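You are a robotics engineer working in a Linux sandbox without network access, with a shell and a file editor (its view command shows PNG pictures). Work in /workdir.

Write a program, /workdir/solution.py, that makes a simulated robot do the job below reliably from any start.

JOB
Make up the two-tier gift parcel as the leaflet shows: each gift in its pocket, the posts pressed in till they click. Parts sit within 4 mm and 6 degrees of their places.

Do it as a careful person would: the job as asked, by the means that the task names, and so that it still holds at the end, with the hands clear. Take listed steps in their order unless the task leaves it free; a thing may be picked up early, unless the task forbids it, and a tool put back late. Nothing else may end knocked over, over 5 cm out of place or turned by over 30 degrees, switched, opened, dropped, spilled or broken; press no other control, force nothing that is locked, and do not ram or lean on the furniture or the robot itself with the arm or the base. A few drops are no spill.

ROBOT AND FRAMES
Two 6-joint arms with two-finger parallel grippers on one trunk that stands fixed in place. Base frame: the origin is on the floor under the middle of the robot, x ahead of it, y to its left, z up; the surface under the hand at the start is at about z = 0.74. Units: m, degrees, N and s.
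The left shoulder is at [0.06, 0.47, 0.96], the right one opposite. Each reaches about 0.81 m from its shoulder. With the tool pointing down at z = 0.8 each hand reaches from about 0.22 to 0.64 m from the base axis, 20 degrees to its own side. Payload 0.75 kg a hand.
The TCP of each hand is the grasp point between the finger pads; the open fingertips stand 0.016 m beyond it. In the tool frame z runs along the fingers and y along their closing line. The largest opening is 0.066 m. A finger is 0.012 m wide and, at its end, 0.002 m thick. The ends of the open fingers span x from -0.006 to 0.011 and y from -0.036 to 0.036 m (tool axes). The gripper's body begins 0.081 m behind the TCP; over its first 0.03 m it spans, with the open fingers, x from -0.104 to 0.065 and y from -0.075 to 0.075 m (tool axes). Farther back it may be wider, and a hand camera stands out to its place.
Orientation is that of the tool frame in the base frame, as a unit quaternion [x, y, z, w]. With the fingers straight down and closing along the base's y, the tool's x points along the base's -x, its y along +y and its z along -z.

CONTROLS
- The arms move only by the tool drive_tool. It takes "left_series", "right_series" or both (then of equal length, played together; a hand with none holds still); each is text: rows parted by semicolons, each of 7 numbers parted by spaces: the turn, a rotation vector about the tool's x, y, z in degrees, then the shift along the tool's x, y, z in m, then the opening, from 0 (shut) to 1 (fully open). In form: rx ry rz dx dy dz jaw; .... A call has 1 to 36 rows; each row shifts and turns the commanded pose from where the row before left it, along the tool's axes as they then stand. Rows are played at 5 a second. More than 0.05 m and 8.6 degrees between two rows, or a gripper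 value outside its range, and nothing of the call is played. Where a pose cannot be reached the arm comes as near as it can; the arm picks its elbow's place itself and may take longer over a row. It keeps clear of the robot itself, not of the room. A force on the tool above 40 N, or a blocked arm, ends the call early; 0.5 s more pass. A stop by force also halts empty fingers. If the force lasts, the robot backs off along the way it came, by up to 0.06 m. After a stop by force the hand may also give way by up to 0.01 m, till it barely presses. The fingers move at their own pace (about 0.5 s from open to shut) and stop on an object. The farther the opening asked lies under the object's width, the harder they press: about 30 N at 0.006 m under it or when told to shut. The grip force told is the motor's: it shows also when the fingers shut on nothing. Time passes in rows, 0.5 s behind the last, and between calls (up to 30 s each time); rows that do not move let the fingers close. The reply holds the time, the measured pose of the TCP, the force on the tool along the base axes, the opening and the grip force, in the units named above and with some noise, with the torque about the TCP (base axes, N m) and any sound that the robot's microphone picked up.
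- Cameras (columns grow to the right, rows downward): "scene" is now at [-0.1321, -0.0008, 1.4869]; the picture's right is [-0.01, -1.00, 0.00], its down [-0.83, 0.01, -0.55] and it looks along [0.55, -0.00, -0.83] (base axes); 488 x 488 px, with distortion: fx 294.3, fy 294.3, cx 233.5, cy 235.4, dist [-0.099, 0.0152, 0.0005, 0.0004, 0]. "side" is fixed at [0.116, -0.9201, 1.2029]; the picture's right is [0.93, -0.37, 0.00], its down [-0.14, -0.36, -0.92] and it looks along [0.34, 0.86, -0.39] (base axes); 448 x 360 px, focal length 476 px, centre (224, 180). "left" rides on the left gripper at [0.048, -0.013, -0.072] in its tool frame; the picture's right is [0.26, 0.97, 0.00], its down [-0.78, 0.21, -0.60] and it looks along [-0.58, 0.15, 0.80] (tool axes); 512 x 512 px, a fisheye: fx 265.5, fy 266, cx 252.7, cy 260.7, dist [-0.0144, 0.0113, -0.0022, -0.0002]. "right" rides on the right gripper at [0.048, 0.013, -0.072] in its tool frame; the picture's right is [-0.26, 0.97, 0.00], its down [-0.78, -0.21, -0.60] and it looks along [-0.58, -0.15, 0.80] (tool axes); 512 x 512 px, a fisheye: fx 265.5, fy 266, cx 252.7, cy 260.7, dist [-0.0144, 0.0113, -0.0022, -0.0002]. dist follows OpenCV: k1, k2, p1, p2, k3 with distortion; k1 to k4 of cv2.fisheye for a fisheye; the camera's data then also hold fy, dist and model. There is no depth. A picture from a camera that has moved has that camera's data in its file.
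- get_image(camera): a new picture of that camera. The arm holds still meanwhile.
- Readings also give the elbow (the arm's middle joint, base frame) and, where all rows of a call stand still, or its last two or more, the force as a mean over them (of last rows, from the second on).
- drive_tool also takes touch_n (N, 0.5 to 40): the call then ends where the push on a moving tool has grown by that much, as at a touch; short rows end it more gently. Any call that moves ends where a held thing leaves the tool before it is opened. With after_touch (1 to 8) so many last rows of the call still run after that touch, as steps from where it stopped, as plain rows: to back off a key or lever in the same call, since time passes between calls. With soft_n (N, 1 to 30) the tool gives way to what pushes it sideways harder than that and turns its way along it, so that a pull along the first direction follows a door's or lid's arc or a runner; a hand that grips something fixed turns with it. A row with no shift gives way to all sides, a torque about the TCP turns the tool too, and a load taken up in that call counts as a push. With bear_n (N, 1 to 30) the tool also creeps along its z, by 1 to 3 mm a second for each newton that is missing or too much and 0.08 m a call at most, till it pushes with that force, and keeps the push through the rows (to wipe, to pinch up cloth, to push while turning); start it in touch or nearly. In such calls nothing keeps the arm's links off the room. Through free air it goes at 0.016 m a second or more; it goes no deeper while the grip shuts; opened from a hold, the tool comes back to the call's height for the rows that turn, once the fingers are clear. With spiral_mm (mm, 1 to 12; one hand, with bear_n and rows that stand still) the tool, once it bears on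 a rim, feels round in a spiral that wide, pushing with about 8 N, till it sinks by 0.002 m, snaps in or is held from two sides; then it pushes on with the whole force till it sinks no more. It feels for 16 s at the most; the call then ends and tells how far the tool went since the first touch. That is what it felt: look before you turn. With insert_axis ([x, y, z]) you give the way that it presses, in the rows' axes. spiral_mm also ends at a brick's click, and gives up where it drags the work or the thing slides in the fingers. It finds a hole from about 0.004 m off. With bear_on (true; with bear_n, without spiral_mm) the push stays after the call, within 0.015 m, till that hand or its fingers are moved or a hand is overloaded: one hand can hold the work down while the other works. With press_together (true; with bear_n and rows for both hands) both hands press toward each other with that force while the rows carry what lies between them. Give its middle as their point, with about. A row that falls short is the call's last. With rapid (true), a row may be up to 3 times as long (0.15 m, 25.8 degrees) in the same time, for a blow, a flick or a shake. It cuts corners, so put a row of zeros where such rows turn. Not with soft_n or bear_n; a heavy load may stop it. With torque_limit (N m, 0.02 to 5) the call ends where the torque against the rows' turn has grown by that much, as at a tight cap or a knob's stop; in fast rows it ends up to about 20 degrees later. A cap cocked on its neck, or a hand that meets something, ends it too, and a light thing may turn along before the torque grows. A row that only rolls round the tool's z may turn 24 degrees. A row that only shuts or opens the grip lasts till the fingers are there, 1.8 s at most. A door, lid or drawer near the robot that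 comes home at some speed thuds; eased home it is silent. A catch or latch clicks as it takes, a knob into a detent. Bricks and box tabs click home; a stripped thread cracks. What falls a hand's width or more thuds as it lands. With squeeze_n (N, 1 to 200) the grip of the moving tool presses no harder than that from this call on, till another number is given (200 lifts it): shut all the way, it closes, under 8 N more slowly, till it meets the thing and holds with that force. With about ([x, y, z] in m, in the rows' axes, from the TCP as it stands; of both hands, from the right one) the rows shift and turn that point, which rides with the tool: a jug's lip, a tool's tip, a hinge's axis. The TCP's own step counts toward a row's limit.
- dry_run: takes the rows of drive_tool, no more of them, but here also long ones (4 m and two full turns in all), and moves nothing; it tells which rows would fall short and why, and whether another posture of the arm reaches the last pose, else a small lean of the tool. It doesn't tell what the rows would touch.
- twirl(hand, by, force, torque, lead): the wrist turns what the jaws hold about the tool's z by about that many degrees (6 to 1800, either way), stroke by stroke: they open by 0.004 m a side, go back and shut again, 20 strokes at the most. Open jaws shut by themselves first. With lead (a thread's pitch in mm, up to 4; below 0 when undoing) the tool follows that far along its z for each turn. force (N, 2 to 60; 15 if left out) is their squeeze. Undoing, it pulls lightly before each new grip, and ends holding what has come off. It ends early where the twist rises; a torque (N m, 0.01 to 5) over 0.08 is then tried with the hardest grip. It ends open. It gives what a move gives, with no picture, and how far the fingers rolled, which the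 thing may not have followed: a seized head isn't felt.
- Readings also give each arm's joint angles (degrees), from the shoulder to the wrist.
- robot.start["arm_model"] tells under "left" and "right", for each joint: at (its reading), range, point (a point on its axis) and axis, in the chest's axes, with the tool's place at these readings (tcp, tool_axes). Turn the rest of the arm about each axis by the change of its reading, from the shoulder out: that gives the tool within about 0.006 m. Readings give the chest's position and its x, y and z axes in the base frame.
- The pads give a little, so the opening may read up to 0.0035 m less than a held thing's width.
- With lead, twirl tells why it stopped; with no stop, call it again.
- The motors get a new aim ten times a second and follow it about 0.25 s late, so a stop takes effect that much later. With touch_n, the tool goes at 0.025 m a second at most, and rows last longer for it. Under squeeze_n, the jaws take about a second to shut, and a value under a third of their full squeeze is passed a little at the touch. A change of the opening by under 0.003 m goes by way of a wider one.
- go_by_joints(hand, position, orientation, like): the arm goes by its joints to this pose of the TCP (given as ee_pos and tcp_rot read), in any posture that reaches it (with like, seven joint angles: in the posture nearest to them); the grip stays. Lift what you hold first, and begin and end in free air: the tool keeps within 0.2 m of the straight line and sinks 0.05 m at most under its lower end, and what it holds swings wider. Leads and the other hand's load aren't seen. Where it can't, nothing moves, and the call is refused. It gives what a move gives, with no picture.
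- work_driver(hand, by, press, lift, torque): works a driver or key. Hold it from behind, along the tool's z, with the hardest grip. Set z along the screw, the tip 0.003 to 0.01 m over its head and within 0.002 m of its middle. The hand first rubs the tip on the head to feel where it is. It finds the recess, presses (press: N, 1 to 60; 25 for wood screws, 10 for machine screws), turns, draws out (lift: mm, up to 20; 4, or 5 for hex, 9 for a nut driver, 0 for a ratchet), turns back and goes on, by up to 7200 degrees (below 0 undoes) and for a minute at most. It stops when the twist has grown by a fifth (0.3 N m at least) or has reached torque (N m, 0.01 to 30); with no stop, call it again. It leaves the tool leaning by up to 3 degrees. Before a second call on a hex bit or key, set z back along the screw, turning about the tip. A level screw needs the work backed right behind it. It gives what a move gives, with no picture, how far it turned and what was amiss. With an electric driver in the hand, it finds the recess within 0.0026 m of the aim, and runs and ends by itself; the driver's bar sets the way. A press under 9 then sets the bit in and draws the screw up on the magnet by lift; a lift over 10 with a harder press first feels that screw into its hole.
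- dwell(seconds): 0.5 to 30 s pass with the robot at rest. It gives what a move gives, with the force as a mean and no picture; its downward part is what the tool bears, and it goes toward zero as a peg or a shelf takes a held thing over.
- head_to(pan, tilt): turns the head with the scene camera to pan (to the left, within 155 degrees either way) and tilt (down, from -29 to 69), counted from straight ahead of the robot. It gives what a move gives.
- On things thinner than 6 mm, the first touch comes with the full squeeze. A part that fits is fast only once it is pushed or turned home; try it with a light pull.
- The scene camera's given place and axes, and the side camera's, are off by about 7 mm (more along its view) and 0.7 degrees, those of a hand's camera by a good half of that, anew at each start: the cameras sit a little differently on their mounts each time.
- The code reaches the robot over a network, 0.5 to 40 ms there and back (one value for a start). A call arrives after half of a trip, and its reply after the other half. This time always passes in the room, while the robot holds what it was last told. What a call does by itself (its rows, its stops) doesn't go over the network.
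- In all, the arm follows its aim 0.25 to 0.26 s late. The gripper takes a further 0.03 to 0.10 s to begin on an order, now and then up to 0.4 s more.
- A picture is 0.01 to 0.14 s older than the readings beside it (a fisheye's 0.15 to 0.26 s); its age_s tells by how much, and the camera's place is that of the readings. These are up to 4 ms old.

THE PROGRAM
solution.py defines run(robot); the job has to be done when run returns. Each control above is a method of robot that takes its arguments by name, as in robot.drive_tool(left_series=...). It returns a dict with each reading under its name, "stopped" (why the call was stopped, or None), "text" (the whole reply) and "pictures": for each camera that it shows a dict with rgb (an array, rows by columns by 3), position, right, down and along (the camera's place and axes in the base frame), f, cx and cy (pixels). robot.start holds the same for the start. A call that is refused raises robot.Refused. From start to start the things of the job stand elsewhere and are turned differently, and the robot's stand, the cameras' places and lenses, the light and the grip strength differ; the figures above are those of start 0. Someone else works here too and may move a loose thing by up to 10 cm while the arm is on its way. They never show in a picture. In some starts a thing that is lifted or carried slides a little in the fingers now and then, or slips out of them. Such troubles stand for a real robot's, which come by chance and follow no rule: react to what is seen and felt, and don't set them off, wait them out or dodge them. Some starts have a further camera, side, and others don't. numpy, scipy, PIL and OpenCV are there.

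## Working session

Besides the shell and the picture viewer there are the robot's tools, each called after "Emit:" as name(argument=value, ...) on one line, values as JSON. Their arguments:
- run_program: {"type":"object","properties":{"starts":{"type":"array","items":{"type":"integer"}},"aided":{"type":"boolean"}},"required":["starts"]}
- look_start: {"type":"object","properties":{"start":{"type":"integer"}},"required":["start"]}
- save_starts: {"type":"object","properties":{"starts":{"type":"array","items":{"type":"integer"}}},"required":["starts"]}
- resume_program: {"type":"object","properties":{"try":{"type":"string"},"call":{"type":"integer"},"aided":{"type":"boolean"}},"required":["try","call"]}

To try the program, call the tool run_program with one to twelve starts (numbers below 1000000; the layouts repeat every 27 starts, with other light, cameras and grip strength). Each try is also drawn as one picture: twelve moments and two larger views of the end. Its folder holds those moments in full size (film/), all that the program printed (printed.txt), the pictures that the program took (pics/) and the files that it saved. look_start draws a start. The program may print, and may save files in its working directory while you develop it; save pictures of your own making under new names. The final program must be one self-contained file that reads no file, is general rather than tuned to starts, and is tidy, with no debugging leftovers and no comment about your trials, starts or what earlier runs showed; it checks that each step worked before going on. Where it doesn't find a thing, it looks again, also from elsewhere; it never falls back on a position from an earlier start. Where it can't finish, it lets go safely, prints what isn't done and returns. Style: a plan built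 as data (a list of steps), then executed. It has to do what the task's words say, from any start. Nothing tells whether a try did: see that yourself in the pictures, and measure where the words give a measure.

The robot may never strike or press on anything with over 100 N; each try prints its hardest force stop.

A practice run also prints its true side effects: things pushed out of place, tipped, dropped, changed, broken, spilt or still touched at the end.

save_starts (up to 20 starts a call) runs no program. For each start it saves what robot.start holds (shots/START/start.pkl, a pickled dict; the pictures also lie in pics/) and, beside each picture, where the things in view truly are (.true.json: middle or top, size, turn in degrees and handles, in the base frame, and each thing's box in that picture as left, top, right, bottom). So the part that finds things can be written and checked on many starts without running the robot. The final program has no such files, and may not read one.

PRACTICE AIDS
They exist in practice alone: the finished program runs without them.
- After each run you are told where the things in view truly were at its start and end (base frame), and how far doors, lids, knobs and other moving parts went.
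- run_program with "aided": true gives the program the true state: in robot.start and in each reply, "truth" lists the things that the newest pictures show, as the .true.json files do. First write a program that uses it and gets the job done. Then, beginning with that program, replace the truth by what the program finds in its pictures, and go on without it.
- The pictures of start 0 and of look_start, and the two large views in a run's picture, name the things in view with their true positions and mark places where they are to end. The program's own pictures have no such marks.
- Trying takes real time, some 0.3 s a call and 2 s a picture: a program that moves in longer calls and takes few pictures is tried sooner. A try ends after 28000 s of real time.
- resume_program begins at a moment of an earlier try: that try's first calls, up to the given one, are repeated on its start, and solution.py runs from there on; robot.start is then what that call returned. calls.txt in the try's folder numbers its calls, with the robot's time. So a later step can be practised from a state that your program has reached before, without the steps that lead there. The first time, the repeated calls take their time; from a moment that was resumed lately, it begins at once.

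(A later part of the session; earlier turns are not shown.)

```bash
cd /workdir/dev; ls; wc -l src/*; cat src/a_head.py src/b_geometry.py src/c_shapes.py
```

```text
calib.py
dbg.py
ed.py
h.py
mk.sh
mont.py
off.py
old
p1.py
plot.py
src
w1.py
w2.py
w3.py
w4.py
w4.sh
w5.py
w6.py
w7.py
w8.py
x1.py
x2.py
x3.py
x4.py
y.py
   25 src/a_head.py
   95 src/b_geometry.py
  116 src/c_shapes.py
  249 src/d_arm.py
  152 src/e_vision.py
  273 src/f_kinds.py
  227 src/g_finding.py
  171 src/h_world.py
  123 src/i_planning.py
  317 src/j_packer.py
 1748 total
"""Makes up the two-tier gift parcel of the leaflet.

Lengths are in metres and angles in degrees; a pose is a 4 x 4 matrix in the base frame.
"""
import copy
import functools
import itertools
from dataclasses import dataclass, replace

import cv2
import numpy as np
from scipy.optimize import least_squares
from scipy.spatial import ConvexHull
from scipy.spatial.transform import Rotation

cv2.setNumThreads(1)

MM = 0.001
TABLE = 0.74


class Trouble(Exception):
    """A step did not work."""


# ---------------------------------------------------------------- geometry

def turn(axis, degrees):
    """Poses turned about axis 'x', 'y' or 'z'."""
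    angle = np.radians(degrees)
    i, j = {"x": (1, 2), "y": (2, 0), "z": (0, 1)}[axis]
    pose = np.tile(np.eye(4), np.shape(angle) + (1, 1))
    pose[..., i, i] = pose[..., j, j] = np.cos(angle)
    pose[..., j, i] = np.sin(angle)
    pose[..., i, j] = -np.sin(angle)
    return pose


def shift(x=0.0, y=0.0, z=0.0):
    place = np.stack(np.broadcast_arrays(x, y, z), axis=-1)
    pose = np.tile(np.eye(4), place.shape[:-1] + (1, 1))
    pose[..., :3, 3] = place
    return pose


def inverse(pose):
    return np.linalg.inv(pose)


def carry(pose, points):
    """Points of a body in the outer frame, for one pose or for each of several."""
    moved = np.asarray(points) @ np.swapaxes(pose[..., :3, :3], -1, -2)
    return moved + (pose[..., None, :3, 3] if np.ndim(points) > 1 else pose[..., :3, 3])


def twist(vector):
    """The pose given by a shift and a rotation vector in radians."""
    pose = np.eye(4)
    pose[:3, :3] = cv2.Rodrigues(np.array(vector[3:], float))[0]
    pose[:3, 3] = vector[:3]
    return pose


def untwist(pose):
    return np.concatenate([pose[..., :3, 3], Rotation.from_matrix(pose[..., :3, :3]).as_rotvec()], axis=-1)


def between(start, goal, count):
    """Poses in even steps from the start to the goal."""
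    change = untwist(inverse(start) @ goal)
    return np.array([start @ twist(change * step / count) for step in range(1, count + 1)])


def norm(vectors):
    return np.linalg.norm(vectors, axis=-1)


def unit(vectors):
    return vectors / np.maximum(norm(vectors), 1e-12)[..., None]


def angle_between(a, b):
    cosine = ((a[..., :3, :3] * b[..., :3, :3]).sum((-1, -2)) - 1) / 2
    return np.degrees(np.arccos(np.clip(cosine, -1, 1)))


def lean(pose):
    """The angle between a pose's z axis and the vertical."""
    return np.degrees(np.arccos(np.clip(pose[..., 2, 2], -1, 1)))


def heading(vector):
    return np.degrees(np.arctan2(vector[..., 1], vector[..., 0]))


def level(pose):
    return shift(*pose[:3, 3]) @ turn("z", heading(pose[:3, 0]))


def grid(*axes):
    return np.stack(np.meshgrid(*axes, indexing="ij"), axis=-1).reshape(-1, len(axes))


def spread(x, y, z, rx, ry, rz):
    """How far a pose may be off, from millimetres and degrees."""
    return np.r_[np.array([x, y, z]) * MM, np.radians([rx, ry, rz])]


def first(pair):
    return pair[0]


def peaks(values, places, count, apart):
    """The places of the highest values, no two of them close together."""
    values, found = values.copy(), []
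    while len(found) < count and np.isfinite(values).any():
        found.append(places[values.argmax()])
        values[norm(places - found[-1]) < apart] = -np.inf
    return found


# ---------------------------------------------------------------- shapes, given in millimetres

def block(xs, ys, zs):
    return grid(xs, ys, zs) * MM


def ring(radius, count):
    angles = (np.arange(count) + 0.5) * 2 * np.pi / count
    return radius * np.c_[np.cos(angles), np.sin(angles), np.zeros(count)]


def drum(radius, low, high, sides=16):
    return np.vstack([ring(radius, sides) + [0, 0, z] for z in (low, high)]) * MM


def pierces(planes, eye, points, margin=0.0, beyond=1.0):
    """Whether the sight lines to the points pass through a convex piece."""
    start = planes[:, :3] @ eye + planes[:, 3] - margin
    slope = (points - eye) @ planes[:, :3].T
    crossing = -start / np.where(abs(slope) < 1e-12, 1e-12, slope)
    enter = np.where(slope < 0, crossing, 0).max(-1)
    leave = np.where(slope < 0, beyond, crossing).min(-1)
    return np.maximum(enter, 0) < np.minimum(leave, beyond)


class Solid:
    """A body made of convex pieces, each given by its corners."""

    def __init__(self, *pieces, pitch=3 * MM):
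        self.pieces, self.corners, self.planes, samples = pieces, np.vstack(pieces), [], []
        for index, corners in enumerate(pieces):
            hull = ConvexHull(corners)
            self.planes.append(np.unique(hull.equations.round(7), axis=0))
            for face, neighbours in enumerate(hull.neighbors):
                for other in neighbours[neighbours > face]:
                    normals = hull.equations[[face, other], :3]
                    if normals[0] @ normals[1] < 0.9999:
                        a, b = corners[np.intersect1d(hull.simplices[face], hull.simplices[other])]
                        count = max(1, round(norm(b - a) / pitch))
                        samples += [np.r_[a + (b - a) * (k + 0.5) / count, unit(b - a), normals.ravel(), index]
                                    for k in range(count)]
        self.points, self.tangents, self.one_side, self.other_side, piece = np.split(np.array(samples), [3, 6, 9, 12], 1)
        self.piece, self.radius = piece[:, 0].astype(int), norm(self.corners).max()

    def distance(self, points):
        """About how far outside the body the points lie."""
        return np.min([(points @ planes[:, :3].T + planes[:, 3]).max(-1) for planes in self.planes], axis=0)

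    def surface(self, pitch):
        """Points all over the body's surface."""
        shares = grid(np.linspace(0, 1, 31), np.linspace(0, 1, 31))
        shares = np.c_[shares, 1 - shares.sum(1)][shares.sum(1) <= 1]
        points = np.vstack([self.corners, self.points, *(shares @ corners[face] for corners in self.pieces
                                                         for face in ConvexHull(corners).simplices)])
        points = points[self.distance(points) > -0.5 * MM]
        return points[np.unique(np.round(points / pitch) @ [1e6, 1e3, 1], return_index=True)[1]]

    def hides(self, eye, points, margin):
        sight = points - eye
        nearest = np.clip(-(sight @ eye) / (norm(sight) ** 2 + 1e-12), 0, 1)
        hidden = norm(eye + nearest[:, None] * sight) < self.radius + 2 * margin
        if hidden.any():
            hidden[hidden] = np.any([pierces(planes, eye, points[hidden], margin) for planes in self.planes], axis=0)
        return hidden

    def outline(self, eye):
        """Points on the silhouette, with tangents, outward directions and the piece of each."""
        sight = eye - self.points
        rim = np.flatnonzero((sight * self.one_side).sum(1) * (sight * self.other_side).sum(1) < 0)
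        for index, planes in enumerate(self.planes):
            rim = rim[(self.piece[rim] == index) | ~pierces(planes, eye, self.points[rim], -0.1 * MM, beyond=9.0)]
        return self.points[rim], self.tangents[rim], (self.one_side + self.other_side)[rim], self.piece[rim]


def finger(side):
    """The tip and the root of a finger of the shut hand."""
    sections = [block(xs, side * np.array(ys), [z]) for xs, ys, z in (
        ((-1.5, 8), (0, 3.1), 15.6), ((-16, 16), (0, 19), -20), ((-30, 30), (0, 29), -47), ((-24, 24), (0, 29), -70))]
    return Solid(np.vstack(sections[:2]), np.vstack(sections[1:]))


FINGERS = {side: finger(side) for side in (-1, 1)}
RAIL = Solid(block((-38, 25), (-78, 78), (-100, -68)), pitch=6 * MM)
HAND_BODY = Solid(*RAIL.pieces, block((-108, -38), (-25, 25), (-135, -85)), block((25, 68), (-34, 34), (-105, -58)),
                  drum(45, -245, -100, 12), pitch=8 * MM)
FINGER_SKIN, BODY_SKIN = FINGERS[1].surface(7 * MM), HAND_BODY.surface(16 * MM)
PAD_MIDDLE = 2.4 * MM


def finger_skin(openings):
    """Points on both fingers, for one opening or for each of several."""
    half = FINGER_SKIN + np.multiply.outer(openings, [[0, 0.5, 0]])
    return np.concatenate([half, half * [1, -1, 1]], axis=-2)


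class FingerTips:
    """The edges of the open fingertips as the hand's own camera sees them."""

    EDGES = (((8.0, 3.1, 15.6), (15.1, 18.9, -20), (0, 1, 0.5), 14),
             ((8.0, 0, 15.6), (-1.5, 0, 15.6), (0, 0, 1), 6),
             ((-1.5, 0, 15.6), (-14.7, 3.7, -20), (-1, -1, 0), 14))

    def __init__(self, width):
        self.width = width

    def outline(self, eye):
        rows = [np.array([(point + [0, self.width / 2 / MM, 0]) * MM, unit(np.subtract(b, a)), out]) * [1, side, 1]
                for side in (-1, 1) for a, b, out, count in self.EDGES
                for point in np.linspace(a, b, count + 4)[2:-2]]
        return *np.swapaxes(rows, 0, 1), np.zeros(len(rows), int)

    def contrast(self, view, profiles, kinds):
        finger_level = np.percentile(view.rgb[300:400, 60:450].mean(-1), 25)
        return across(profiles).mean(-1), np.clip(profiles[:, 4:].mean(-1) / finger_level - 1.3, 0, 1)
```

```bash
cd /workdir/dev; cat src/d_arm.py
```

```text
# ---------------------------------------------------------------- arms

UPPER_ARM = np.array([0.06, 0.0, 0.3])
FOREARM = 0.3
HAND = 0.2
FULL_REACH = 0.599
OPENING = 0.066
JOINT_RANGES = np.array([[-95, -60, 0, -130, 13, -163], [95, 67.5, 150, 130, 118, 163]])
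# By how much the command must lead each joint to keep it turning down (first row) or up, and
# what each metre of the arm's extension and each newton of load add to that.
LEADS = np.array([[-0.12, -0.7, -0.9, -0.22, -0.38, -0.3], [0.12, 0.35, 0.1, 0.22, 0.35, 0.3]])
LEADS_BY_EXTENSION = np.array([[0, -3.6, 0, 0, 0, 0], [0, -1.15, 0, 0, 0, 0]])
LEADS_BY_LOAD = np.array([[0, -0.26, -0.07, 0, 0, 0], [0, -0.08, -0.05, 0, 0, 0]])
SHOULDERS = {"left": np.array([0.06, 0.47, 0.96]), "right": np.array([0.06, -0.47, 0.96])}
PARKED = {"left": np.array([5.0, -20, 105, 0, 90, 0]), "right": np.array([-5.0, -20, 105, 0, 90, 0])}
TOUCH = 5.0     # newtons: a push that the joints' friction cannot feign


def chain(joints):
    """The tool's pose as seen from the shoulder."""
    q = np.moveaxis(joints, -1, 0)
    return (turn("z", q[0]) @ turn("y", q[1]) @ shift(*UPPER_ARM) @ turn("y", q[2]) @ shift(z=FOREARM)
            @ turn("z", q[3]) @ turn("y", q[4]) @ turn("z", q[5]) @ shift(z=HAND))


def unchain(pose):
    wrist, upper = pose[..., :3, 3] - HAND * pose[..., :3, 2], norm(UPPER_ARM)
    crook = np.arctan2(UPPER_ARM[0], UPPER_ARM[2])
    bend = np.arccos(np.clip((norm(wrist) ** 2 - upper ** 2 - FOREARM ** 2) / (2 * upper * FOREARM), -1, 1))
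    rise = np.arctan2(norm(wrist[..., :2]), wrist[..., 2])
    rise = rise - np.arctan2(FOREARM * np.sin(bend), upper + FOREARM * np.cos(bend))
    q1, q2, q3 = heading(wrist), np.degrees(rise - crook), np.degrees(bend + crook)
    hand = turn("y", -q2 - q3) @ turn("z", -q1) @ pose
    roll = np.degrees(np.arctan2(hand[..., 2, 1], -hand[..., 2, 0]))
    return np.stack([q1, q2, q3, heading(hand[..., :3, 2]), lean(hand), roll], axis=-1)


def camera_pose(picture):
    pose = shift(*picture["position"])
    pose[:3, :3] = Rotation.from_matrix(np.c_[picture["right"], picture["down"], picture["along"]]).as_matrix()
    return pose


class Link:
    """The robot, with its newest readings."""

    def __init__(self, robot):
        self.robot, self.reply, self.clicks = robot, robot.start, 0

    def call(self, control, **arguments):
        try:
            self.reply = getattr(self.robot, control)(**arguments)
        except self.robot.Refused as refusal:
            raise Trouble(f"{control} was refused: {refusal}") from refusal
        self.clicks += any(line.startswith("heard") and ("snap" in line or "click" in line)
                           for line in self.reply["text"].splitlines())

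    def picture(self, camera):
        return self.robot.get_image(camera=camera)["pictures"][camera]


class Arm:
    """One arm: its calibration, and motion that allows for joint friction.

    Joint angles are those that the motors read; poses are true ones unless called told or aim.
    """

    def __init__(self, link, side):
        self.link, self.side, self.shoulder = link, side, SHOULDERS[side]
        self.base = self.told_base = shift(*self.shoulder)
        self.mount = self.told_mount = inverse(self.told_pose) @ camera_pose(self.reply["pictures"][side])
        self.flange = np.eye(4)
        self.balance = 1.0              # gains that undo the camera's colour cast
        self.offsets = np.zeros(6)      # true joint angles less the read ones
        self.aim = self.told_pose       # the commanded pose
        self.aim_known = False
        self.jaw = 1.0
        self.load = None                # the part in the hand
        self.learnt_leads = LEADS.copy()

    def forward(self, joints):
        return self.base @ chain(joints + self.offsets) @ self.flange

    def solve(self, pose):
        return unchain(inverse(self.base) @ pose @ inverse(self.flange)) - self.offsets

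    def told_joints(self, pose):
        return unchain(inverse(self.told_base) @ pose)

    def wrist(self, pose):
        """From the shoulder to the wrist."""
        return carry(pose @ inverse(self.flange), [0, 0, -HAND]) - self.base[:3, 3]

    def reaches(self, pose):
        """Whether the pose lies within reach and well away from joint ends and a straight wrist."""
        joints, wrist = self.solve(pose), self.wrist(pose)
        return ((norm(wrist) < FULL_REACH) & (norm(wrist[..., :2]) > 0.17)
                & (joints == np.clip(joints, *JOINT_RANGES)).all(-1))

    def nearest(self, pose):
        """Joint angles for a pose, drawn in toward the shoulder as far as it lies out of reach."""
        wrist = self.wrist(pose)
        excess = np.maximum(norm(wrist[..., :2]) - np.sqrt(FULL_REACH ** 2 - wrist[..., 2] ** 2), 0)
        return np.clip(self.solve(shift(*(-unit(wrist[..., :2]).T * excess)) @ pose), *JOINT_RANGES)

    def strain(self, poses):
        """How awkward the poses are for the arm."""
        q = self.solve(poses).T
        return (0.7 * ((180 - lean(poses)) / 50) ** 2 + np.maximum(norm(self.wrist(poses)) - 0.585, 0) / 0.012
                + 0.3 * (q[3] / 90) ** 2 + 0.3 * (q[5] / 160) ** 4
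                + np.maximum(22 - q[4], 0) / 12 + np.maximum(q[4] - 112, 0) / 10 + np.maximum(q[1] - 64, 0) / 6)

    def skin(self, joints, opening):
        """Points on the hand, the forearm and the load."""
        poses = self.forward(joints)
        load = [carry(self.load.local, self.load.kind.shell)] if self.load else []
        forearm = self.base @ chain(joints * [1, 1, 1, 0, 0, 0]) @ shift(z=-HAND)
        return np.concatenate([carry(poses, np.vstack([BODY_SKIN, finger_skin(opening), *load])),
                               carry(forearm, block([45], (-35, 0, 35), range(-300, 1, 30)))], axis=-2)

    @property
    def reply(self):
        return self.link.reply

    @property
    def told_pose(self):
        pose = shift(*self.reply[self.side + "_ee_pos"])
        pose[:3, :3] = Rotation.from_quat(self.reply[self.side + "_tcp_rot"]).as_matrix()
        return pose

    @property
    def joints(self):
        return self.told_joints(self.told_pose)

    @property
    def pose(self):
        return self.forward(self.joints)

    @property
    def lead(self):
        return self.told_joints(self.aim) - self.joints

    @property
    def width(self):
        return self.reply[self.side + "_grip_width"]

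    @property
    def push(self):
        return self.reply[self.side + "_force"][2]

    def play(self, commands, rests=0, **options):
        """Plays commanded joint angles as rows."""
        rows, poses, aim = [], [], self.aim
        for goal in self.told_base @ chain(np.reshape(commands, (-1, 6))):
            step = untwist(inverse(aim) @ goal)
            count = int(max(norm(step[:3]) / 0.048, np.degrees(norm(step[3:])) / 8.3)) + 1
            for left in range(count, 0, -1):
                step = untwist(inverse(aim) @ goal) / left
                row = np.r_[np.degrees(step[3:]).round(1), step[:3].round(4)]
                aim = aim @ twist(np.r_[row[3:], np.radians(row[:3])])
                rows.append(row)
                poses.append(aim)
        rows += [np.zeros(6)] * rests
        poses += [aim] * rests
        for start in range(0, len(rows), 36):
            series = ";".join(" ".join(f"{value:.4f}" for value in (*row, self.jaw)) for row in rows[start:start + 36])
            self.link.call("drive_tool", **{self.side + "_series": series}, **options)
            self.aim = poses[start:start + 36][-1]
            if options or self.reply["stopped"] or "out of reach" in self.reply["text"]:
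                self.aim, self.aim_known = self.told_pose, False
                if not options:
                    raise Trouble(self.reply["stopped"] or f"the {self.side} arm fell short")

    def leads(self, joints):
        """The leads at which the joints turn down, and up."""
        weight = self.load.kind.weight if self.load else 0.0
        return self.learnt_leads + LEADS_BY_EXTENSION * norm(chain(joints)[:2, 3]) + LEADS_BY_LOAD * weight

    def follow(self, path, rests=0, learn=False):
        """Moves through joint angles, the command leading each joint by its friction."""
        lead, last, way, commands = np.clip(self.lead, *self.leads(self.joints)), self.joints, np.zeros(6), []
        for joints in path:
            moves = abs(joints - last) > 0.04
            way = np.where(moves, np.sign(joints - last), way)
            last = np.where(moves, joints, last)
            lead = np.select([way < 0, way > 0], self.leads(joints), lead)
            commands.append(joints + lead)
        self.play(commands, rests)
        if learn:
            ran = (path[-1] - path[len(path) // 2]) * way > 0.4
            self.learnt_leads += 0.15 * np.clip(self.lead - lead, -0.6, 0.6) * ran * [way < 0, way > 0]

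    def slide(self, *goals, step=10 * MM, swivel=4.0, rests=0, learn=False):
        """Moves the tool along straight lines, by at most a step and a swivel in each row."""
        poses = [self.pose]
        for goal in goals:
            count = max(norm(goal[:3, 3] - poses[-1][:3, 3]) / step, angle_between(goal, poses[-1]) / swivel)
            poses += list(between(poses[-1], goal, int(count) + 1))
        self.follow(self.nearest(np.array(poses[1:])), rests, learn)

    def land(self, goal, depth, push=TOUCH):
        """Lowers the load to its goal, which lies a depth below a rim, till it meets the push.

        The shoulder lowers it, while the other joints trim the point at which it will meet the rim.
        Tells how far above the goal it has stopped.
        """
        corners = carry(goal, self.load.kind.corners) - goal[:3, 3]
        home = shift(z=corners[:, 2].min()) @ goal
        foot = self.load.local @ inverse(goal) @ home
        half_length = norm(corners[:, :2]).max() if self.load.kind.turns else 0.0
        weights = np.array([1, 1, 0, 0.01, 0.01, half_length]) / (0.1 * MM)
        reluctance = np.diag([3.0, 1.0, 6.0, 2.5, 1.0, 1.0])
        entry = self.nearest(shift(z=depth) @ home @ inverse(foot))
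        entry[1] -= np.degrees(12 * MM / norm((home[:3, 3] - self.shoulder)[:2]))
        if self.load.pose[2, 3] > goal[2, 3] + depth + 12 * MM:
            self.follow(np.linspace(self.joints, entry, 6)[1:])
        patience = 8
        for _ in range(50):
            feet = self.forward(self.joints + np.r_[np.zeros((1, 6)), 0.1 * np.eye(6)]) @ foot
            errors = np.c_[feet[:, :3, 3] - home[:3, 3], untwist(feet @ inverse(home))[:, 3:]]
            error, slopes = errors[0], (errors[1:] - errors[0]).T / 0.1
            height, arc = error[2] - depth, slopes[:, 1] / slopes[2, 1]
            astray = error - arc * max(height, 0)
            trace('   land h%.1f'%(height*1e3),astray[:2]*1e3,np.degrees(astray[3:]),'F',self.reply[self.side+'_force'],self.lead[1:3])  #D
            if error[2] < -8 * MM or (self.push > push - self.load.kind.weight and height < 8 * MM):
                break
            wait = depth > 0 and 0 < height < 3.5 * MM and norm(astray * weights) > 5.5 and patience > 0
            patience -= wait
            step = 0.0 if wait else 2 * MM if height > -3 * MM else 3 * MM
            weighted = (slopes - np.outer(arc, slopes[2])).T * weights
            wanted = -0.6 * astray if height > -3 * MM else arc * step - 0.15 * astray
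            change = np.linalg.solve(weighted @ weighted.T + reluctance ** 2, weighted @ (wanted * weights))
            change[1] = max(-(step + slopes[2] @ change) / slopes[2, 1], 0)
            self.play(self.told_joints(self.aim) + change)
        return error[2]

    def anchor(self):
        """Gives the arm an absolute command, so that its aim is known exactly. Needs free air."""
        if not self.aim_known:
            aim = self.told_pose
            self.link.call("go_by_joints", hand=self.side, position=self.reply[self.side + "_ee_pos"],
                           orientation=self.reply[self.side + "_tcp_rot"])
            self.aim, self.aim_known = aim, True

    def set_jaw(self, width, rests=2):
        self.jaw = float(np.clip(width / OPENING, 0, 1))
        self.play([], rests)
```

```bash
cd /workdir/dev; cat src/e_vision.py src/f_kinds.py
```

```text
# ---------------------------------------------------------------- pictures

GAMMA = 2.2


def across(profiles):
    """The change of light over two pixels along profiles sampled every half pixel, in grey levels."""
    light = profiles ** GAMMA
    return (light[:, 4:] - light[:, :-4]) / (GAMMA * (profiles.mean(1, keepdims=True) + 10) ** (GAMMA - 1))


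def greenness(rgb):
    red, green, blue = np.moveaxis(rgb, -1, 0)
    return np.clip(((green - red) / (green + 10) - 0.1) / 0.12, 0, 1) * (green > blue)


def sample(image, pixels):
    flat = pixels.reshape(-1, 2).astype(np.float32)
    padded = np.pad(flat, ((0, 1024 - len(flat) % 1024), (0, 0))).reshape(-1, 1024, 2)
    values = cv2.remap(image, padded, None, cv2.INTER_LINEAR).reshape(-1, *image.shape[2:])
    return values[:len(flat)].reshape(pixels.shape[:-1] + image.shape[2:]).astype(np.float32)


class View:
    """A picture and the place of its camera."""

    def __init__(self, picture, arm=None):
        light = cv2.GaussianBlur(picture["rgb"].astype(np.float32) ** GAMMA, (0, 0), 0.6)
        self.rgb = np.round(light ** (1 / GAMMA)).astype(np.uint8)
        self.focal = np.array([picture["f"], picture.get("fy", picture["f"])])
        self.centre = np.array([picture["cx"], picture["cy"]])
        self.bend = picture.get("dist", np.zeros(4))
        self.fisheye = picture.get("model") == "fisheye"
        self.pose, self.tool, self.balance = camera_pose(picture), None, 1.0
        if arm:
            self.joints, self.width = arm.told_joints(self.pose @ inverse(arm.told_mount)), arm.width
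            self.attach(arm)
        self.maps = {}

    def open(self):
        """1 for the pixels that show the room and not the camera's own hand."""
        mask = np.uint8(self.frames(np.dstack(np.indices(self.rgb.shape[:2])[::-1])))
        for solid, pose in self.own_hand()[1:]:
            for index in range(len(solid.pieces)):
                pixels = self.project(carry(pose, solid.points[solid.piece == index]))
                cv2.fillConvexPoly(mask, cv2.convexHull(np.int32(pixels)), 0)
        return cv2.erode(mask, np.ones((7, 7)))

    def painted(self, paint, printed=False):
        """From 0 to 255, how much each pixel looks like the paint, or like print on it."""
        if (paint, printed) not in self.maps:
            like = np.uint8(likeness(self.rgb, paint, self.balance) * 255)
            brush = cv2.getStructuringElement(cv2.MORPH_ELLIPSE, (19, 19))
            self.maps[paint, printed] = cv2.morphologyEx(cv2.morphologyEx(like, cv2.MORPH_OPEN, np.ones((3, 3))), cv2.MORPH_CLOSE, brush) if printed else like
        return self.maps[paint, printed]

    def attach(self, arm):
        """Places the camera by the arm's calibration."""
        self.tool = arm.forward(self.joints)
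        self.pose, self.balance = self.tool @ arm.mount, arm.balance

    @property
    def eye(self):
        return self.pose[:3, 3]

    def project(self, points):
        local = (points - self.eye) @ self.pose[:3, :3]
        aside = np.hypot(local[..., 0], local[..., 1]) + 1e-12
        angle = np.arctan2(aside, local[..., 2])
        radius = np.minimum(angle, 1.6) if self.fisheye else np.tan(np.minimum(angle, 1.0))
        terms = self.bend[3::-1] if self.fisheye else self.bend[1::-1]
        radius = radius * np.polyval([*terms, 1.0], radius ** 2)
        return local[..., :2] * (radius / aside)[..., None] * self.focal + self.centre

    def frames(self, pixels):
        inside = ((pixels > 3) & (pixels < np.array(self.rgb.shape[1::-1]) - 4)).all(-1)
        return inside & (norm((pixels - self.centre) / self.focal) < 1.04) if self.fisheye else inside

    def own_hand(self):
        """The pieces of the hand that carries the camera, with their poses."""
        if self.tool is None:
            return []
        return [(RAIL, self.tool)] + [(solid, self.tool @ shift(y=side * self.width / 2))
                                      for side, solid in FINGERS.items()]

    def sees(self, points, bodies):
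        seen = self.frames(self.project(points))
        for solid, pose in bodies:
            back = inverse(pose)
            seen[seen] = ~solid.hides(carry(back, self.eye), carry(back, points[seen]), 2.2 * MM)
        return seen


@dataclass
class Fit:
    pose: np.ndarray
    information: np.ndarray     # about a twist at the pose's origin, along the axes that the fit was given
    matched: int                # edge points that lie where the pose puts them
    expected: int               # edge points in sight

    @property
    def quality(self):
        return self.matched / (self.expected + 10)


def find_edges(view, shape, pose, reach, bodies):
    """Seeks the shape's outline near where the pose puts it: model points, pixels, normals and weights."""
    points, tangents, outward, kinds = shape.outline(carry(inverse(pose), view.eye))
    seen = view.sees(carry(pose, points), bodies)
    points, tangents, outward, kinds = points[seen], tangents[seen], outward[seen], kinds[seen]
    pixels, along, out = view.project(carry(pose, np.array([points, points + 1e-4 * tangents, points + 1e-4 * outward])))
    normals = unit((along - pixels)[:, ::-1] * [-1, 1])
    normals *= np.sign(((out - pixels) * normals).sum(1))[:, None]
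    steps = np.arange(-reach - 3, reach + 3.1, 0.5)
    strength, trust = shape.contrast(view, sample(view.rgb, pixels[:, None] + normals[:, None] * steps[:, None]), kinds)
    before, middle, after, steps = strength[:, 3:-5], strength[:, 4:-4], strength[:, 5:-3], steps[6:-6]
    merit = (middle >= before) * (middle >= after) * (middle > 6) * np.sqrt(abs(middle)) * trust[:, 4:-4]
    best = np.arange(len(points)), (merit * np.exp(-0.3 * (steps / reach) ** 2)).argmax(1)
    curve = np.minimum(before[best] - 2 * middle[best] + after[best], -1e-6)
    away = steps[best[1]] + 0.25 * (before[best] - after[best]) / curve
    weights = np.clip(merit[best] / 4, 0, 1)
    return points, pixels + normals * np.where(weights > 0, away, 0)[:, None], normals, weights


def fit(shape, guess, views, doubt, reaches=(7, 4, 2, 2), bodies=(), axes=np.eye(4), hand_hides=True):
    """Fits a pose to the edges in the views. The guess is off by about `doubt` along the given axes."""
    frame = axes.copy()
    frame[:3, 3] = guess[:3, 3]
    change, pose = np.zeros(6), guess
    for reach in reaches:
        edges = [find_edges(view, shape, pose, reach, [*bodies, *(view.own_hand() if hand_hides else ())])
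                 for view in views]
        weights = np.concatenate([edge[3] for edge in edges])
        misses, slopes = [], []
        for view, (points, found, normals, _) in zip(views, edges):
            places = carry(pose, points)
            moved = (view.project(places + np.r_[np.zeros((1, 3)), frame[:3, :3].T * 1e-5][:, None]) * normals).sum(-1)
            slope = (moved[1:] - moved[0]).T / 1e-5
            slopes.append(np.c_[slope, np.cross((places - pose[:3, 3]) @ frame[:3, :3], slope)])
            misses.append((found * normals).sum(1) - moved[0])
        misses, slopes, step = np.concatenate(misses), np.vstack(slopes), np.zeros(6)
        for scale in reach / np.array([1.5, 2, 3, 4, 4, 4]):
            left = misses - slopes @ step
            weighted = slopes.T * weights / (scale ** 2 + left ** 2)
            information = weighted @ slopes
            step = np.linalg.solve(information + np.diag(doubt ** -2.0), weighted @ misses - change / doubt ** 2)
        change = change + step
        pose = frame @ twist(change) @ inverse(frame) @ guess
    return Fit(pose, information, int((weights[abs(left) < 1.2] > 0.25).sum()), len(weights))


# ---------------------------------------------------------------- the kinds of parts

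# Ranges of hue, saturation and value, each with how much it counts.
PAINTS = {
    "green": [((54, 132), (0.2, 0.56), (0.1, 1.1), 1), ((60, 118), (0.25, 0.7), (0.1, 1.1), 1)],
    "brown": [((12, 24), (0.26, 0.8), (0.06, 0.75), 1), ((14, 32), (0.52, 0.82), (0.06, 0.4), 1)],
    "purple": [((-105, -38), (0.17, 0.7), (0.06, 1.1), 1), ((-105, 8), (0.15, 0.55), (0.08, 0.5), 0.8)],
    "blue": [((-160, -110), (0.12, 0.9), (0.1, 1.1), 1)],
    "pink": [((-40, -3), (0.12, 0.56), (0.22, 1.1), 1), ((-40, 16), (0.15, 0.54), (0.22, 1.1), 0.8)],
    "orange": [((19, 32), (0.62, 1.1), (0.28, 1.1), 1), ((19, 40), (0.48, 1.1), (0.9, 1.1), 0.9)],
    "red": [((-8, 15), (0.56, 1.1), (0.1, 1.1), 1), ((-6, 6), (0.3, 1.1), (0.45, 1.1), 0.9)],
    "yellow": [((32, 62), (0.68, 1.1), (0.2, 1.1), 1), ((37, 62), (0.4, 1.1), (0.8, 1.1), 1)],
    "cream": [((0, 70), (-0.1, 0.35), (0.3, 1.1), 1)],
    "gold": [((36, 65), (0.38, 0.78), (0.3, 1.1), 1), ((42, 65), (0.2, 0.78), (0.6, 1.1), 1)],
    "wine": [((-3, 18), (0.42, 0.9), (0.1, 1.1), 1)],
    "bamboo": [((31, 46), (0.48, 0.74), (0.16, 1.1), 1), ((38, 52), (0.42, 0.72), (0.5, 1.1), 1)],
    "cane": [((28, 40), (0.47, 0.68), (0.25, 1.1), 1), ((28, 50), (0.38, 0.68), (0.7, 1.1), 0.7)],
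    "wood": [((22, 62), (0.14, 0.56), (0.2, 1.1), 1)],
    "paper": [((-190, 190), (-0.1, 0.15), (0.45, 1.1), 1)],
}
UPRIGHT, ON_FACE, ON_SIDE, ON_HEAD = np.eye(4), turn("x", 90), turn("y", 90), turn("x", 180)
ALL_ROUND = range(-180, 180, 6)


def likeness(rgb, paint, balance=1.0):
    """From 0 to 1, how much colours look like a paint. The balance undoes the camera's cast."""
    flat = np.r_[np.zeros((1, 3)), rgb.reshape(-1, 3)] / 255
    hue, saturation, value = cv2.cvtColor(np.float32([flat * balance]), cv2.COLOR_RGB2HSV)[0].T
    channels, best = ((hue + 180) % 360 - 180, saturation, np.where(flat[:, 0] > 0.97, 1, np.minimum(value, 1))), 0
    for *ranges, worth in PAINTS[paint]:
        for values, (low, high), softness in zip(channels, ranges, (5, 0.08, 0.08)):
            worth = np.minimum(worth, np.minimum(values - low, high - values) / softness + 0.5)
        best = np.maximum(best, worth)
    return best[1:].reshape(rgb.shape[:-1])


@dataclass(eq=False)
class Grasp:
    pose: np.ndarray        # of the tool, in the part's frame
    width: float
    opening: float
    cost: float


def pinches(width, places, tilts, yaws=(0,), backs=(0,), gap=7, cost=0.0):
    """Grasps at places in a part, tilted about the closing line and drawn back along the fingers."""
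    return [Grasp(shift(*np.multiply(place, MM)) @ turn("z", yaw) @ turn("y", 180 - tilt) @ shift(-PAD_MIDDLE, 0, -back * MM),
                  width * MM, min((width + 2 * gap) * MM, OPENING), cost + 0.04 * back)
            for place, tilt, yaw, back in itertools.product(places, tilts, yaws, backs)]


class Kind(Solid):
    """A kind of part, with the ways in which it can rest and be held."""

    def __init__(self, name, pieces, weight, turns, grasps, rests, pitch=3 * MM):
        super().__init__(*pieces, pitch=pitch)
        self.name, self.weight, self.rests = name, weight, rests
        self.turns = turns          # in how many turns about z it looks the same; 0 if it is round
        self.symmetries = turn("z", np.linspace(0, 360, turns or 24, endpoint=False))
        self.foot = -self.corners[:, 2].min()
        self.grasps = [grasp for grasp in grasps if self.distance(carry(grasp.pose, BODY_SKIN)).min() > 6 * MM]
        self.shell = self.surface(10 * MM)

    def resting(self, rest, place):
        """The pose of a rest with the lowest point at the given place."""
        return shift(*place) @ shift(z=-carry(rest, self.corners)[:, 2].min()) @ rest


class Painted(Kind):
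    """A kind of part that is known by the paints of its pieces."""

    def __init__(self, name, painted, weight, turns, grasps, rests, bands=(), seal=0.0):
        super().__init__(name, [piece for _, piece in painted], weight, turns, grasps, rests)
        self.paints = np.array([paint for paint, _ in painted])
        self.bands = bands          # rings (radius, z, way) where the first paint gives way to another
        self.seal = seal * MM       # z of the gold seal that marks the top
        outward = unit(self.one_side + self.other_side)
        exposed = (self.distance(self.points + 0.5 * MM * outward) > 0) & (self.points[:, 2] > (bands[-1][1] * MM if bands else -1))
        self.probes = np.random.default_rng(0).permutation(np.flatnonzero(exposed))[:90]
        edge, outward, share = self.points[self.probes], outward[self.probes], np.linspace(0, 1, len(self.probes))[:, None]
        self.skin = edge - outward * (2 * MM + 0.15 * np.ptp(self.corners, axis=0).min() * share)
        self.halo = edge + outward * (3 * MM + 9 * MM * share)

    def outline(self, eye):
        edges = [super().outline(eye)]
        for radius, z, way in self.bands:
            points = (ring(radius, 32) + [0, 0, z]) * MM
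            points = points[(unit(eye - points) * ring(1, 32)).sum(1) > 0.3]
            outward = np.tile([0, 0, way], (len(points), 1))
            edges.append((points, unit(np.cross(points, outward)), outward, np.zeros(len(points), int)))
        return [np.concatenate(column) for column in zip(*edges)]

    def contrast(self, view, profiles, pieces):
        trust = np.zeros((len(profiles), profiles.shape[1] - 4))
        for paint in set(self.paints[pieces]):
            chosen = self.paints[pieces] == paint
            like = np.pad(cv2.blur(likeness(profiles[chosen], paint, view.balance), (5, 1)), ((0, 0), (4, 4)), "edge")
            trust[chosen] = 0.08 + 0.92 * like[:, :-12] * (1 - 0.7 * like[:, 12:])
        return norm(across(profiles)), trust

    def filling(self, poses, views, bodies=()):
        """For each pose, the share of the part that the views show in its paint, less that of its surroundings."""
        points, shown, total = np.array([carry(poses, self.skin), carry(poses, self.halo)]), 0, 1.0
        sides = [side[self.probes] @ np.swapaxes(poses[..., :3, :3], -1, -2) for side in (self.one_side, self.other_side)]
        for view in views:
            pixels, sight = view.project(points), unit(view.eye - points[0])
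            one, other = ((sight * side).sum(-1) for side in sides)
            front = np.maximum(one, other) > -0.3 * (not self.seal)
            weights = [front, front & (np.minimum(one, other) < 0.3 * (not self.seal))] * sample(view.open, pixels)
            if bodies:
                weights = weights * view.sees(points, bodies)
            like = sample(view.painted(self.paints[0], bool(self.seal)), pixels)
            for paint in set(self.paints) - {self.paints[0]}:
                like[0] = np.maximum(like[0], sample(view.painted(paint), pixels[0]) * (self.paints[self.piece[self.probes]] == paint))
            shown, total = shown + (like * weights).sum(-1) / 255, total + weights.sum(-1)
        inside, around = shown / total
        return inside - 0.8 * around


@dataclass(frozen=True)
class Hollow:
    """A pocket or a hole in a tray; it is round unless it has a second half width."""
    x: float
    y: float
    half_x: float
    half_y: float = 0.0

    @property
    def shows_floor(self):
        return (self.half_y or self.half_x) > 10

    def holds(self, points, margin=0.0):
        away = abs(points[:, :2] / MM - [self.x, self.y])
        if self.half_y:
            return (away < np.add([self.half_x, self.half_y], margin)).all(1)
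        return norm(away) < self.half_x + margin

    def rim(self):
        """Points on the rim, and the directions into the hollow."""
        if self.half_y:
            halves, points, inward = np.array([self.half_x, self.half_y, 0]), [], []
            for axis, side in itertools.product((0, 1), (-1, 1)):
                count = int(min(halves[1 - axis] / 2.5, 36))
                for along in np.linspace(-0.85, 0.85, count) if count > 1 else [0]:
                    points.append(halves * (side * np.eye(3)[axis] + along * np.eye(3)[1 - axis]))
                    inward.append(-side * np.eye(3)[axis])
        else:
            points = ring(self.half_x, 32 if self.shows_floor else 12)
            inward = -unit(points)
        return (np.array(points) + [self.x, self.y, 0]) * MM, np.array(inward)


class Tray(Kind):
    """A rattan tray with a green insert; the origin is the middle of the insert's top."""

    TO_FLOOR, TO_SHADE, TO_RATTAN = range(3)

    def __init__(self, name, half_x, half_y, foot, depth, hollows, weight, grasps):
        xs, ys, zs = np.array([half_x, half_x + 7]), np.array([half_y, half_y + 7]), (-foot, 32 - foot)
        super().__init__(name, [block((-half_x, half_x), (-half_y, half_y), (-foot, 0)),
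                                *(block(side * xs, (-ys[1], ys[1]), zs) for side in (-1, 1)),
                                *(block((-xs[1], xs[1]), side * ys, zs) for side in (-1, 1))],
                         weight, 1, grasps, [UPRIGHT], pitch=12 * MM)
        self.insert, self.hollows, self.depth = Hollow(0, 0, half_x, half_y), hollows, depth * MM
        self.rims = {hollow: hollow.rim() for hollow in (self.insert, *hollows)}
        self.skin = block(np.linspace(-half_x, half_x, 5), np.linspace(-half_y, half_y, 4), [3]) * 0.9

    def outline(self, eye):
        def at_height(points, z):
            return points + (eye - points) * ((z - points[:, 2]) / (eye[2] - points[:, 2]))[:, None]

        points, inward = self.rims[self.insert]
        edges = [(points, -inward, self.TO_RATTAN)]
        for hollow in self.hollows:
            points, inward = self.rims[hollow]
            if hollow.shows_floor:
                floor = points - [0, 0, self.depth]
                over_floor = hollow.holds(at_height(points, -self.depth), -1.5)
                over_wall = ((eye - points) * inward).sum(1) > 0.2 * eye[2]
                in_sight = hollow.holds(at_height(floor, 0), -3)
                edges += [(points[over_floor], inward[over_floor], self.TO_FLOOR),
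                          (points[over_wall], inward[over_wall], self.TO_SHADE),
                          (floor[in_sight], inward[in_sight], self.TO_FLOOR)]
            else:
                edges.append((points, inward, self.TO_SHADE))
        points, outward = np.vstack([edge[0] for edge in edges]), np.vstack([edge[1] for edge in edges])
        kinds = np.concatenate([np.full(len(edge[0]), edge[2]) for edge in edges])
        seen = self.insert.holds(at_height(points, 8 * MM), -2.5)
        return points[seen], np.cross(outward[seen], [0, 0, 1]), outward[seen], kinds[seen]

    def contrast(self, view, profiles, kinds):
        change, to_shade = across(profiles), (kinds == self.TO_SHADE)[:, None]
        return (np.where(to_shade, -change[..., 1], change[..., 0]),
                np.where(to_shade, greenness(profiles[:, :-4]), 1.0))

    def pattern(self, eye, pitch):
        """Points in the plane of the insert, with 1 where green is seen and -1 where it is not."""
        xs, ys = (np.arange(-n, n + 1) * pitch for n in (int((self.insert.half_x + 15) * MM / pitch),
                                                         int((self.insert.half_y + 15) * MM / pitch)))
        points = grid(xs, ys, [0.0])
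        below = points + (points - eye) * self.depth / eye[2]
        green = self.insert.holds(points)
        for hollow in self.hollows:
            if hollow.shows_floor:
                green &= ~(hollow.holds(points) & hollow.holds(below))
        return points, np.where(green, 1.0, -1.0)

    def filling(self, pose, views, bodies=()):
        """The share of the insert that the views show green."""
        points, signs = self.pattern(np.array([0, 0, 9.0]), 6 * MM)
        points = carry(pose, points[(signs > 0) & self.insert.holds(points, -12)])
        greens = [greenness(sample(view.rgb, view.project(points)))[view.sees(points, [*bodies, *view.own_hand()])]
                  for view in views]
        return np.concatenate([[0], *greens]).mean()


def carton(name, paint, width, depth, height, weight):
    box, square = block(*np.outer([width, depth, height], [-0.5, 0.5])), width == depth
    places = [(0, 0, height / 2 - 16)]
    grasps = pinches(depth, places, ALL_ROUND, backs=(0, 6, 11))
    if not square:
        grasps += pinches(width, places, ALL_ROUND, (90,), backs=(0, 6, 12), cost=0.8)
        grasps += pinches(depth, [(side * (width / 2 - 13), 0, height / 2 - 14) for side in (-1, 1)],
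                          range(-60, 61, 6), cost=1.0)
    return Painted(name, [(paint, box)], weight, 4 if square else 2, grasps,
                   [UPRIGHT, ON_FACE] + [ON_SIDE] * (not square), seal=height / 2)


def jar(name, paint):
    shoulder = np.vstack([drum(21.7, 3, 11, 32), drum(19, 15, 17, 32)[32:]])
    painted = [(paint, drum(20.2, 17, 28, 32)), (paint, shoulder), ("cream", drum(21.9, -16, 3, 32)),
               (paint, drum(21.5, -28, -16, 32))]
    return Painted(name, painted, 0.9, 0, pinches(44, [(0, 0, 11)], ALL_ROUND), [UPRIGHT, ON_FACE, ON_HEAD],
                   bands=((21.9, 3, -1), (21.9, -16, 1)))


def hoop():
    """The pieces of the arch on both sides of its grip, which is at the origin."""
    angles = np.radians(np.linspace(0, 78, 9))
    spine = np.r_[[[112, 0, -96.5]], np.c_[112 * np.cos(angles), 0 * angles, 50 * np.sin(angles) - 50]] * MM
    slopes = np.r_[0, np.degrees(np.arctan2(112 * np.sin(angles), 50 * np.cos(angles)))]
    rings = carry(shift(*spine.T) @ turn("y", -slopes), ring(4.3, 12) * MM)
    return [("cane", np.vstack(pair) * [side, 1, 1]) for side in (-1, 1) for pair in zip(rings, rings[1:])]


CARTON_POCKETS = [Hollow(x, 35, 29.15, 18.2) for x in (-66, 0, 66)]
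JAR_POCKETS = [Hollow(x, -48, 23.15) for x in (-90, -30, 30, 90)]
POST_HOLES = [Hollow(x, y, 5.05) for x in (-112, 112) for y in (7, 63)]
LARGE_TRAY = Tray("large tray", 127.7, 82.9, 21, 16.6, CARTON_POCKETS + JAR_POCKETS + POST_HOLES, 4.7,
                  pinches(7.7, [(-33, 31, 3), (33, 31, 3)], range(-30, 31, 6), (90, 270), gap=8))

SWEET_POCKETS = [Hollow(x, 12, 15.1, 15.1) for x in (-76, -38, 0, 38, 76)]
PEG_HOLES = [Hollow(x, y, 4.55) for x in (-112, 112) for y in (-28, 28)]
ARCH_HOLES = [Hollow(x, 0, 5.6) for x in (-112, 112)]
SLOT = Hollow(0, -30, 36, 2.4)
SMALL_TRAY = Tray("small tray", 127.8, 45.7, 19, 14.6, SWEET_POCKETS + PEG_HOLES + ARCH_HOLES + [SLOT], 2.7,
                  pinches(45.8, [(0, 12, 4.5)], range(-24, 25, 6), (90, 270))
                  + pinches(49.6, [(0, -28, 4.5)], range(-24, 25, 6), (0, 180)))

TEA = carton("tea carton", "green", 56, 34, 76, 0.5)
COFFEE = carton("coffee carton", "brown", 56, 34, 76, 0.5)
DATES = carton("date carton", "purple", 56, 34, 76, 0.5)
JAM, HONEY = jar("jam jar", "red"), jar("honey jar", "yellow")
BLUE, PINK, ORANGE = (carton(paint + " sweet carton", paint, 28, 28, 54, 0.2) for paint in ("blue", "pink", "orange"))
GIFTS = (TEA, COFFEE, DATES, JAM, HONEY, BLUE, PINK, ORANGE)
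POST = Painted("post", [("bamboo", drum(6.5, -38, 40.5)), ("bamboo", drum(3.5, 40.5, 65)), ("bamboo", drum(4.3, -52, -38))],
               0.1, 0, pinches(13, [(0, 0, 30)], range(-132, 133, 6), gap=6), [UPRIGHT, ON_FACE])
SIGN = Painted("sign", [("wine", block((-35, 35), (-1.5, 1.5), (-23, 23)))], 0.1, 2,
               pinches(3, [(0, 0, 15)], range(-60, 61, 6), backs=(0, 5), gap=6), [UPRIGHT, ON_FACE])
ARCH = Painted("arch", [("gold", carry(ON_SIDE, drum(7.5, -24, 24)))] + hoop(), 0.3, 2,
               pinches(15, [(0, 0, 0)], range(-60, 61, 6), gap=8), [UPRIGHT, ON_FACE])
```

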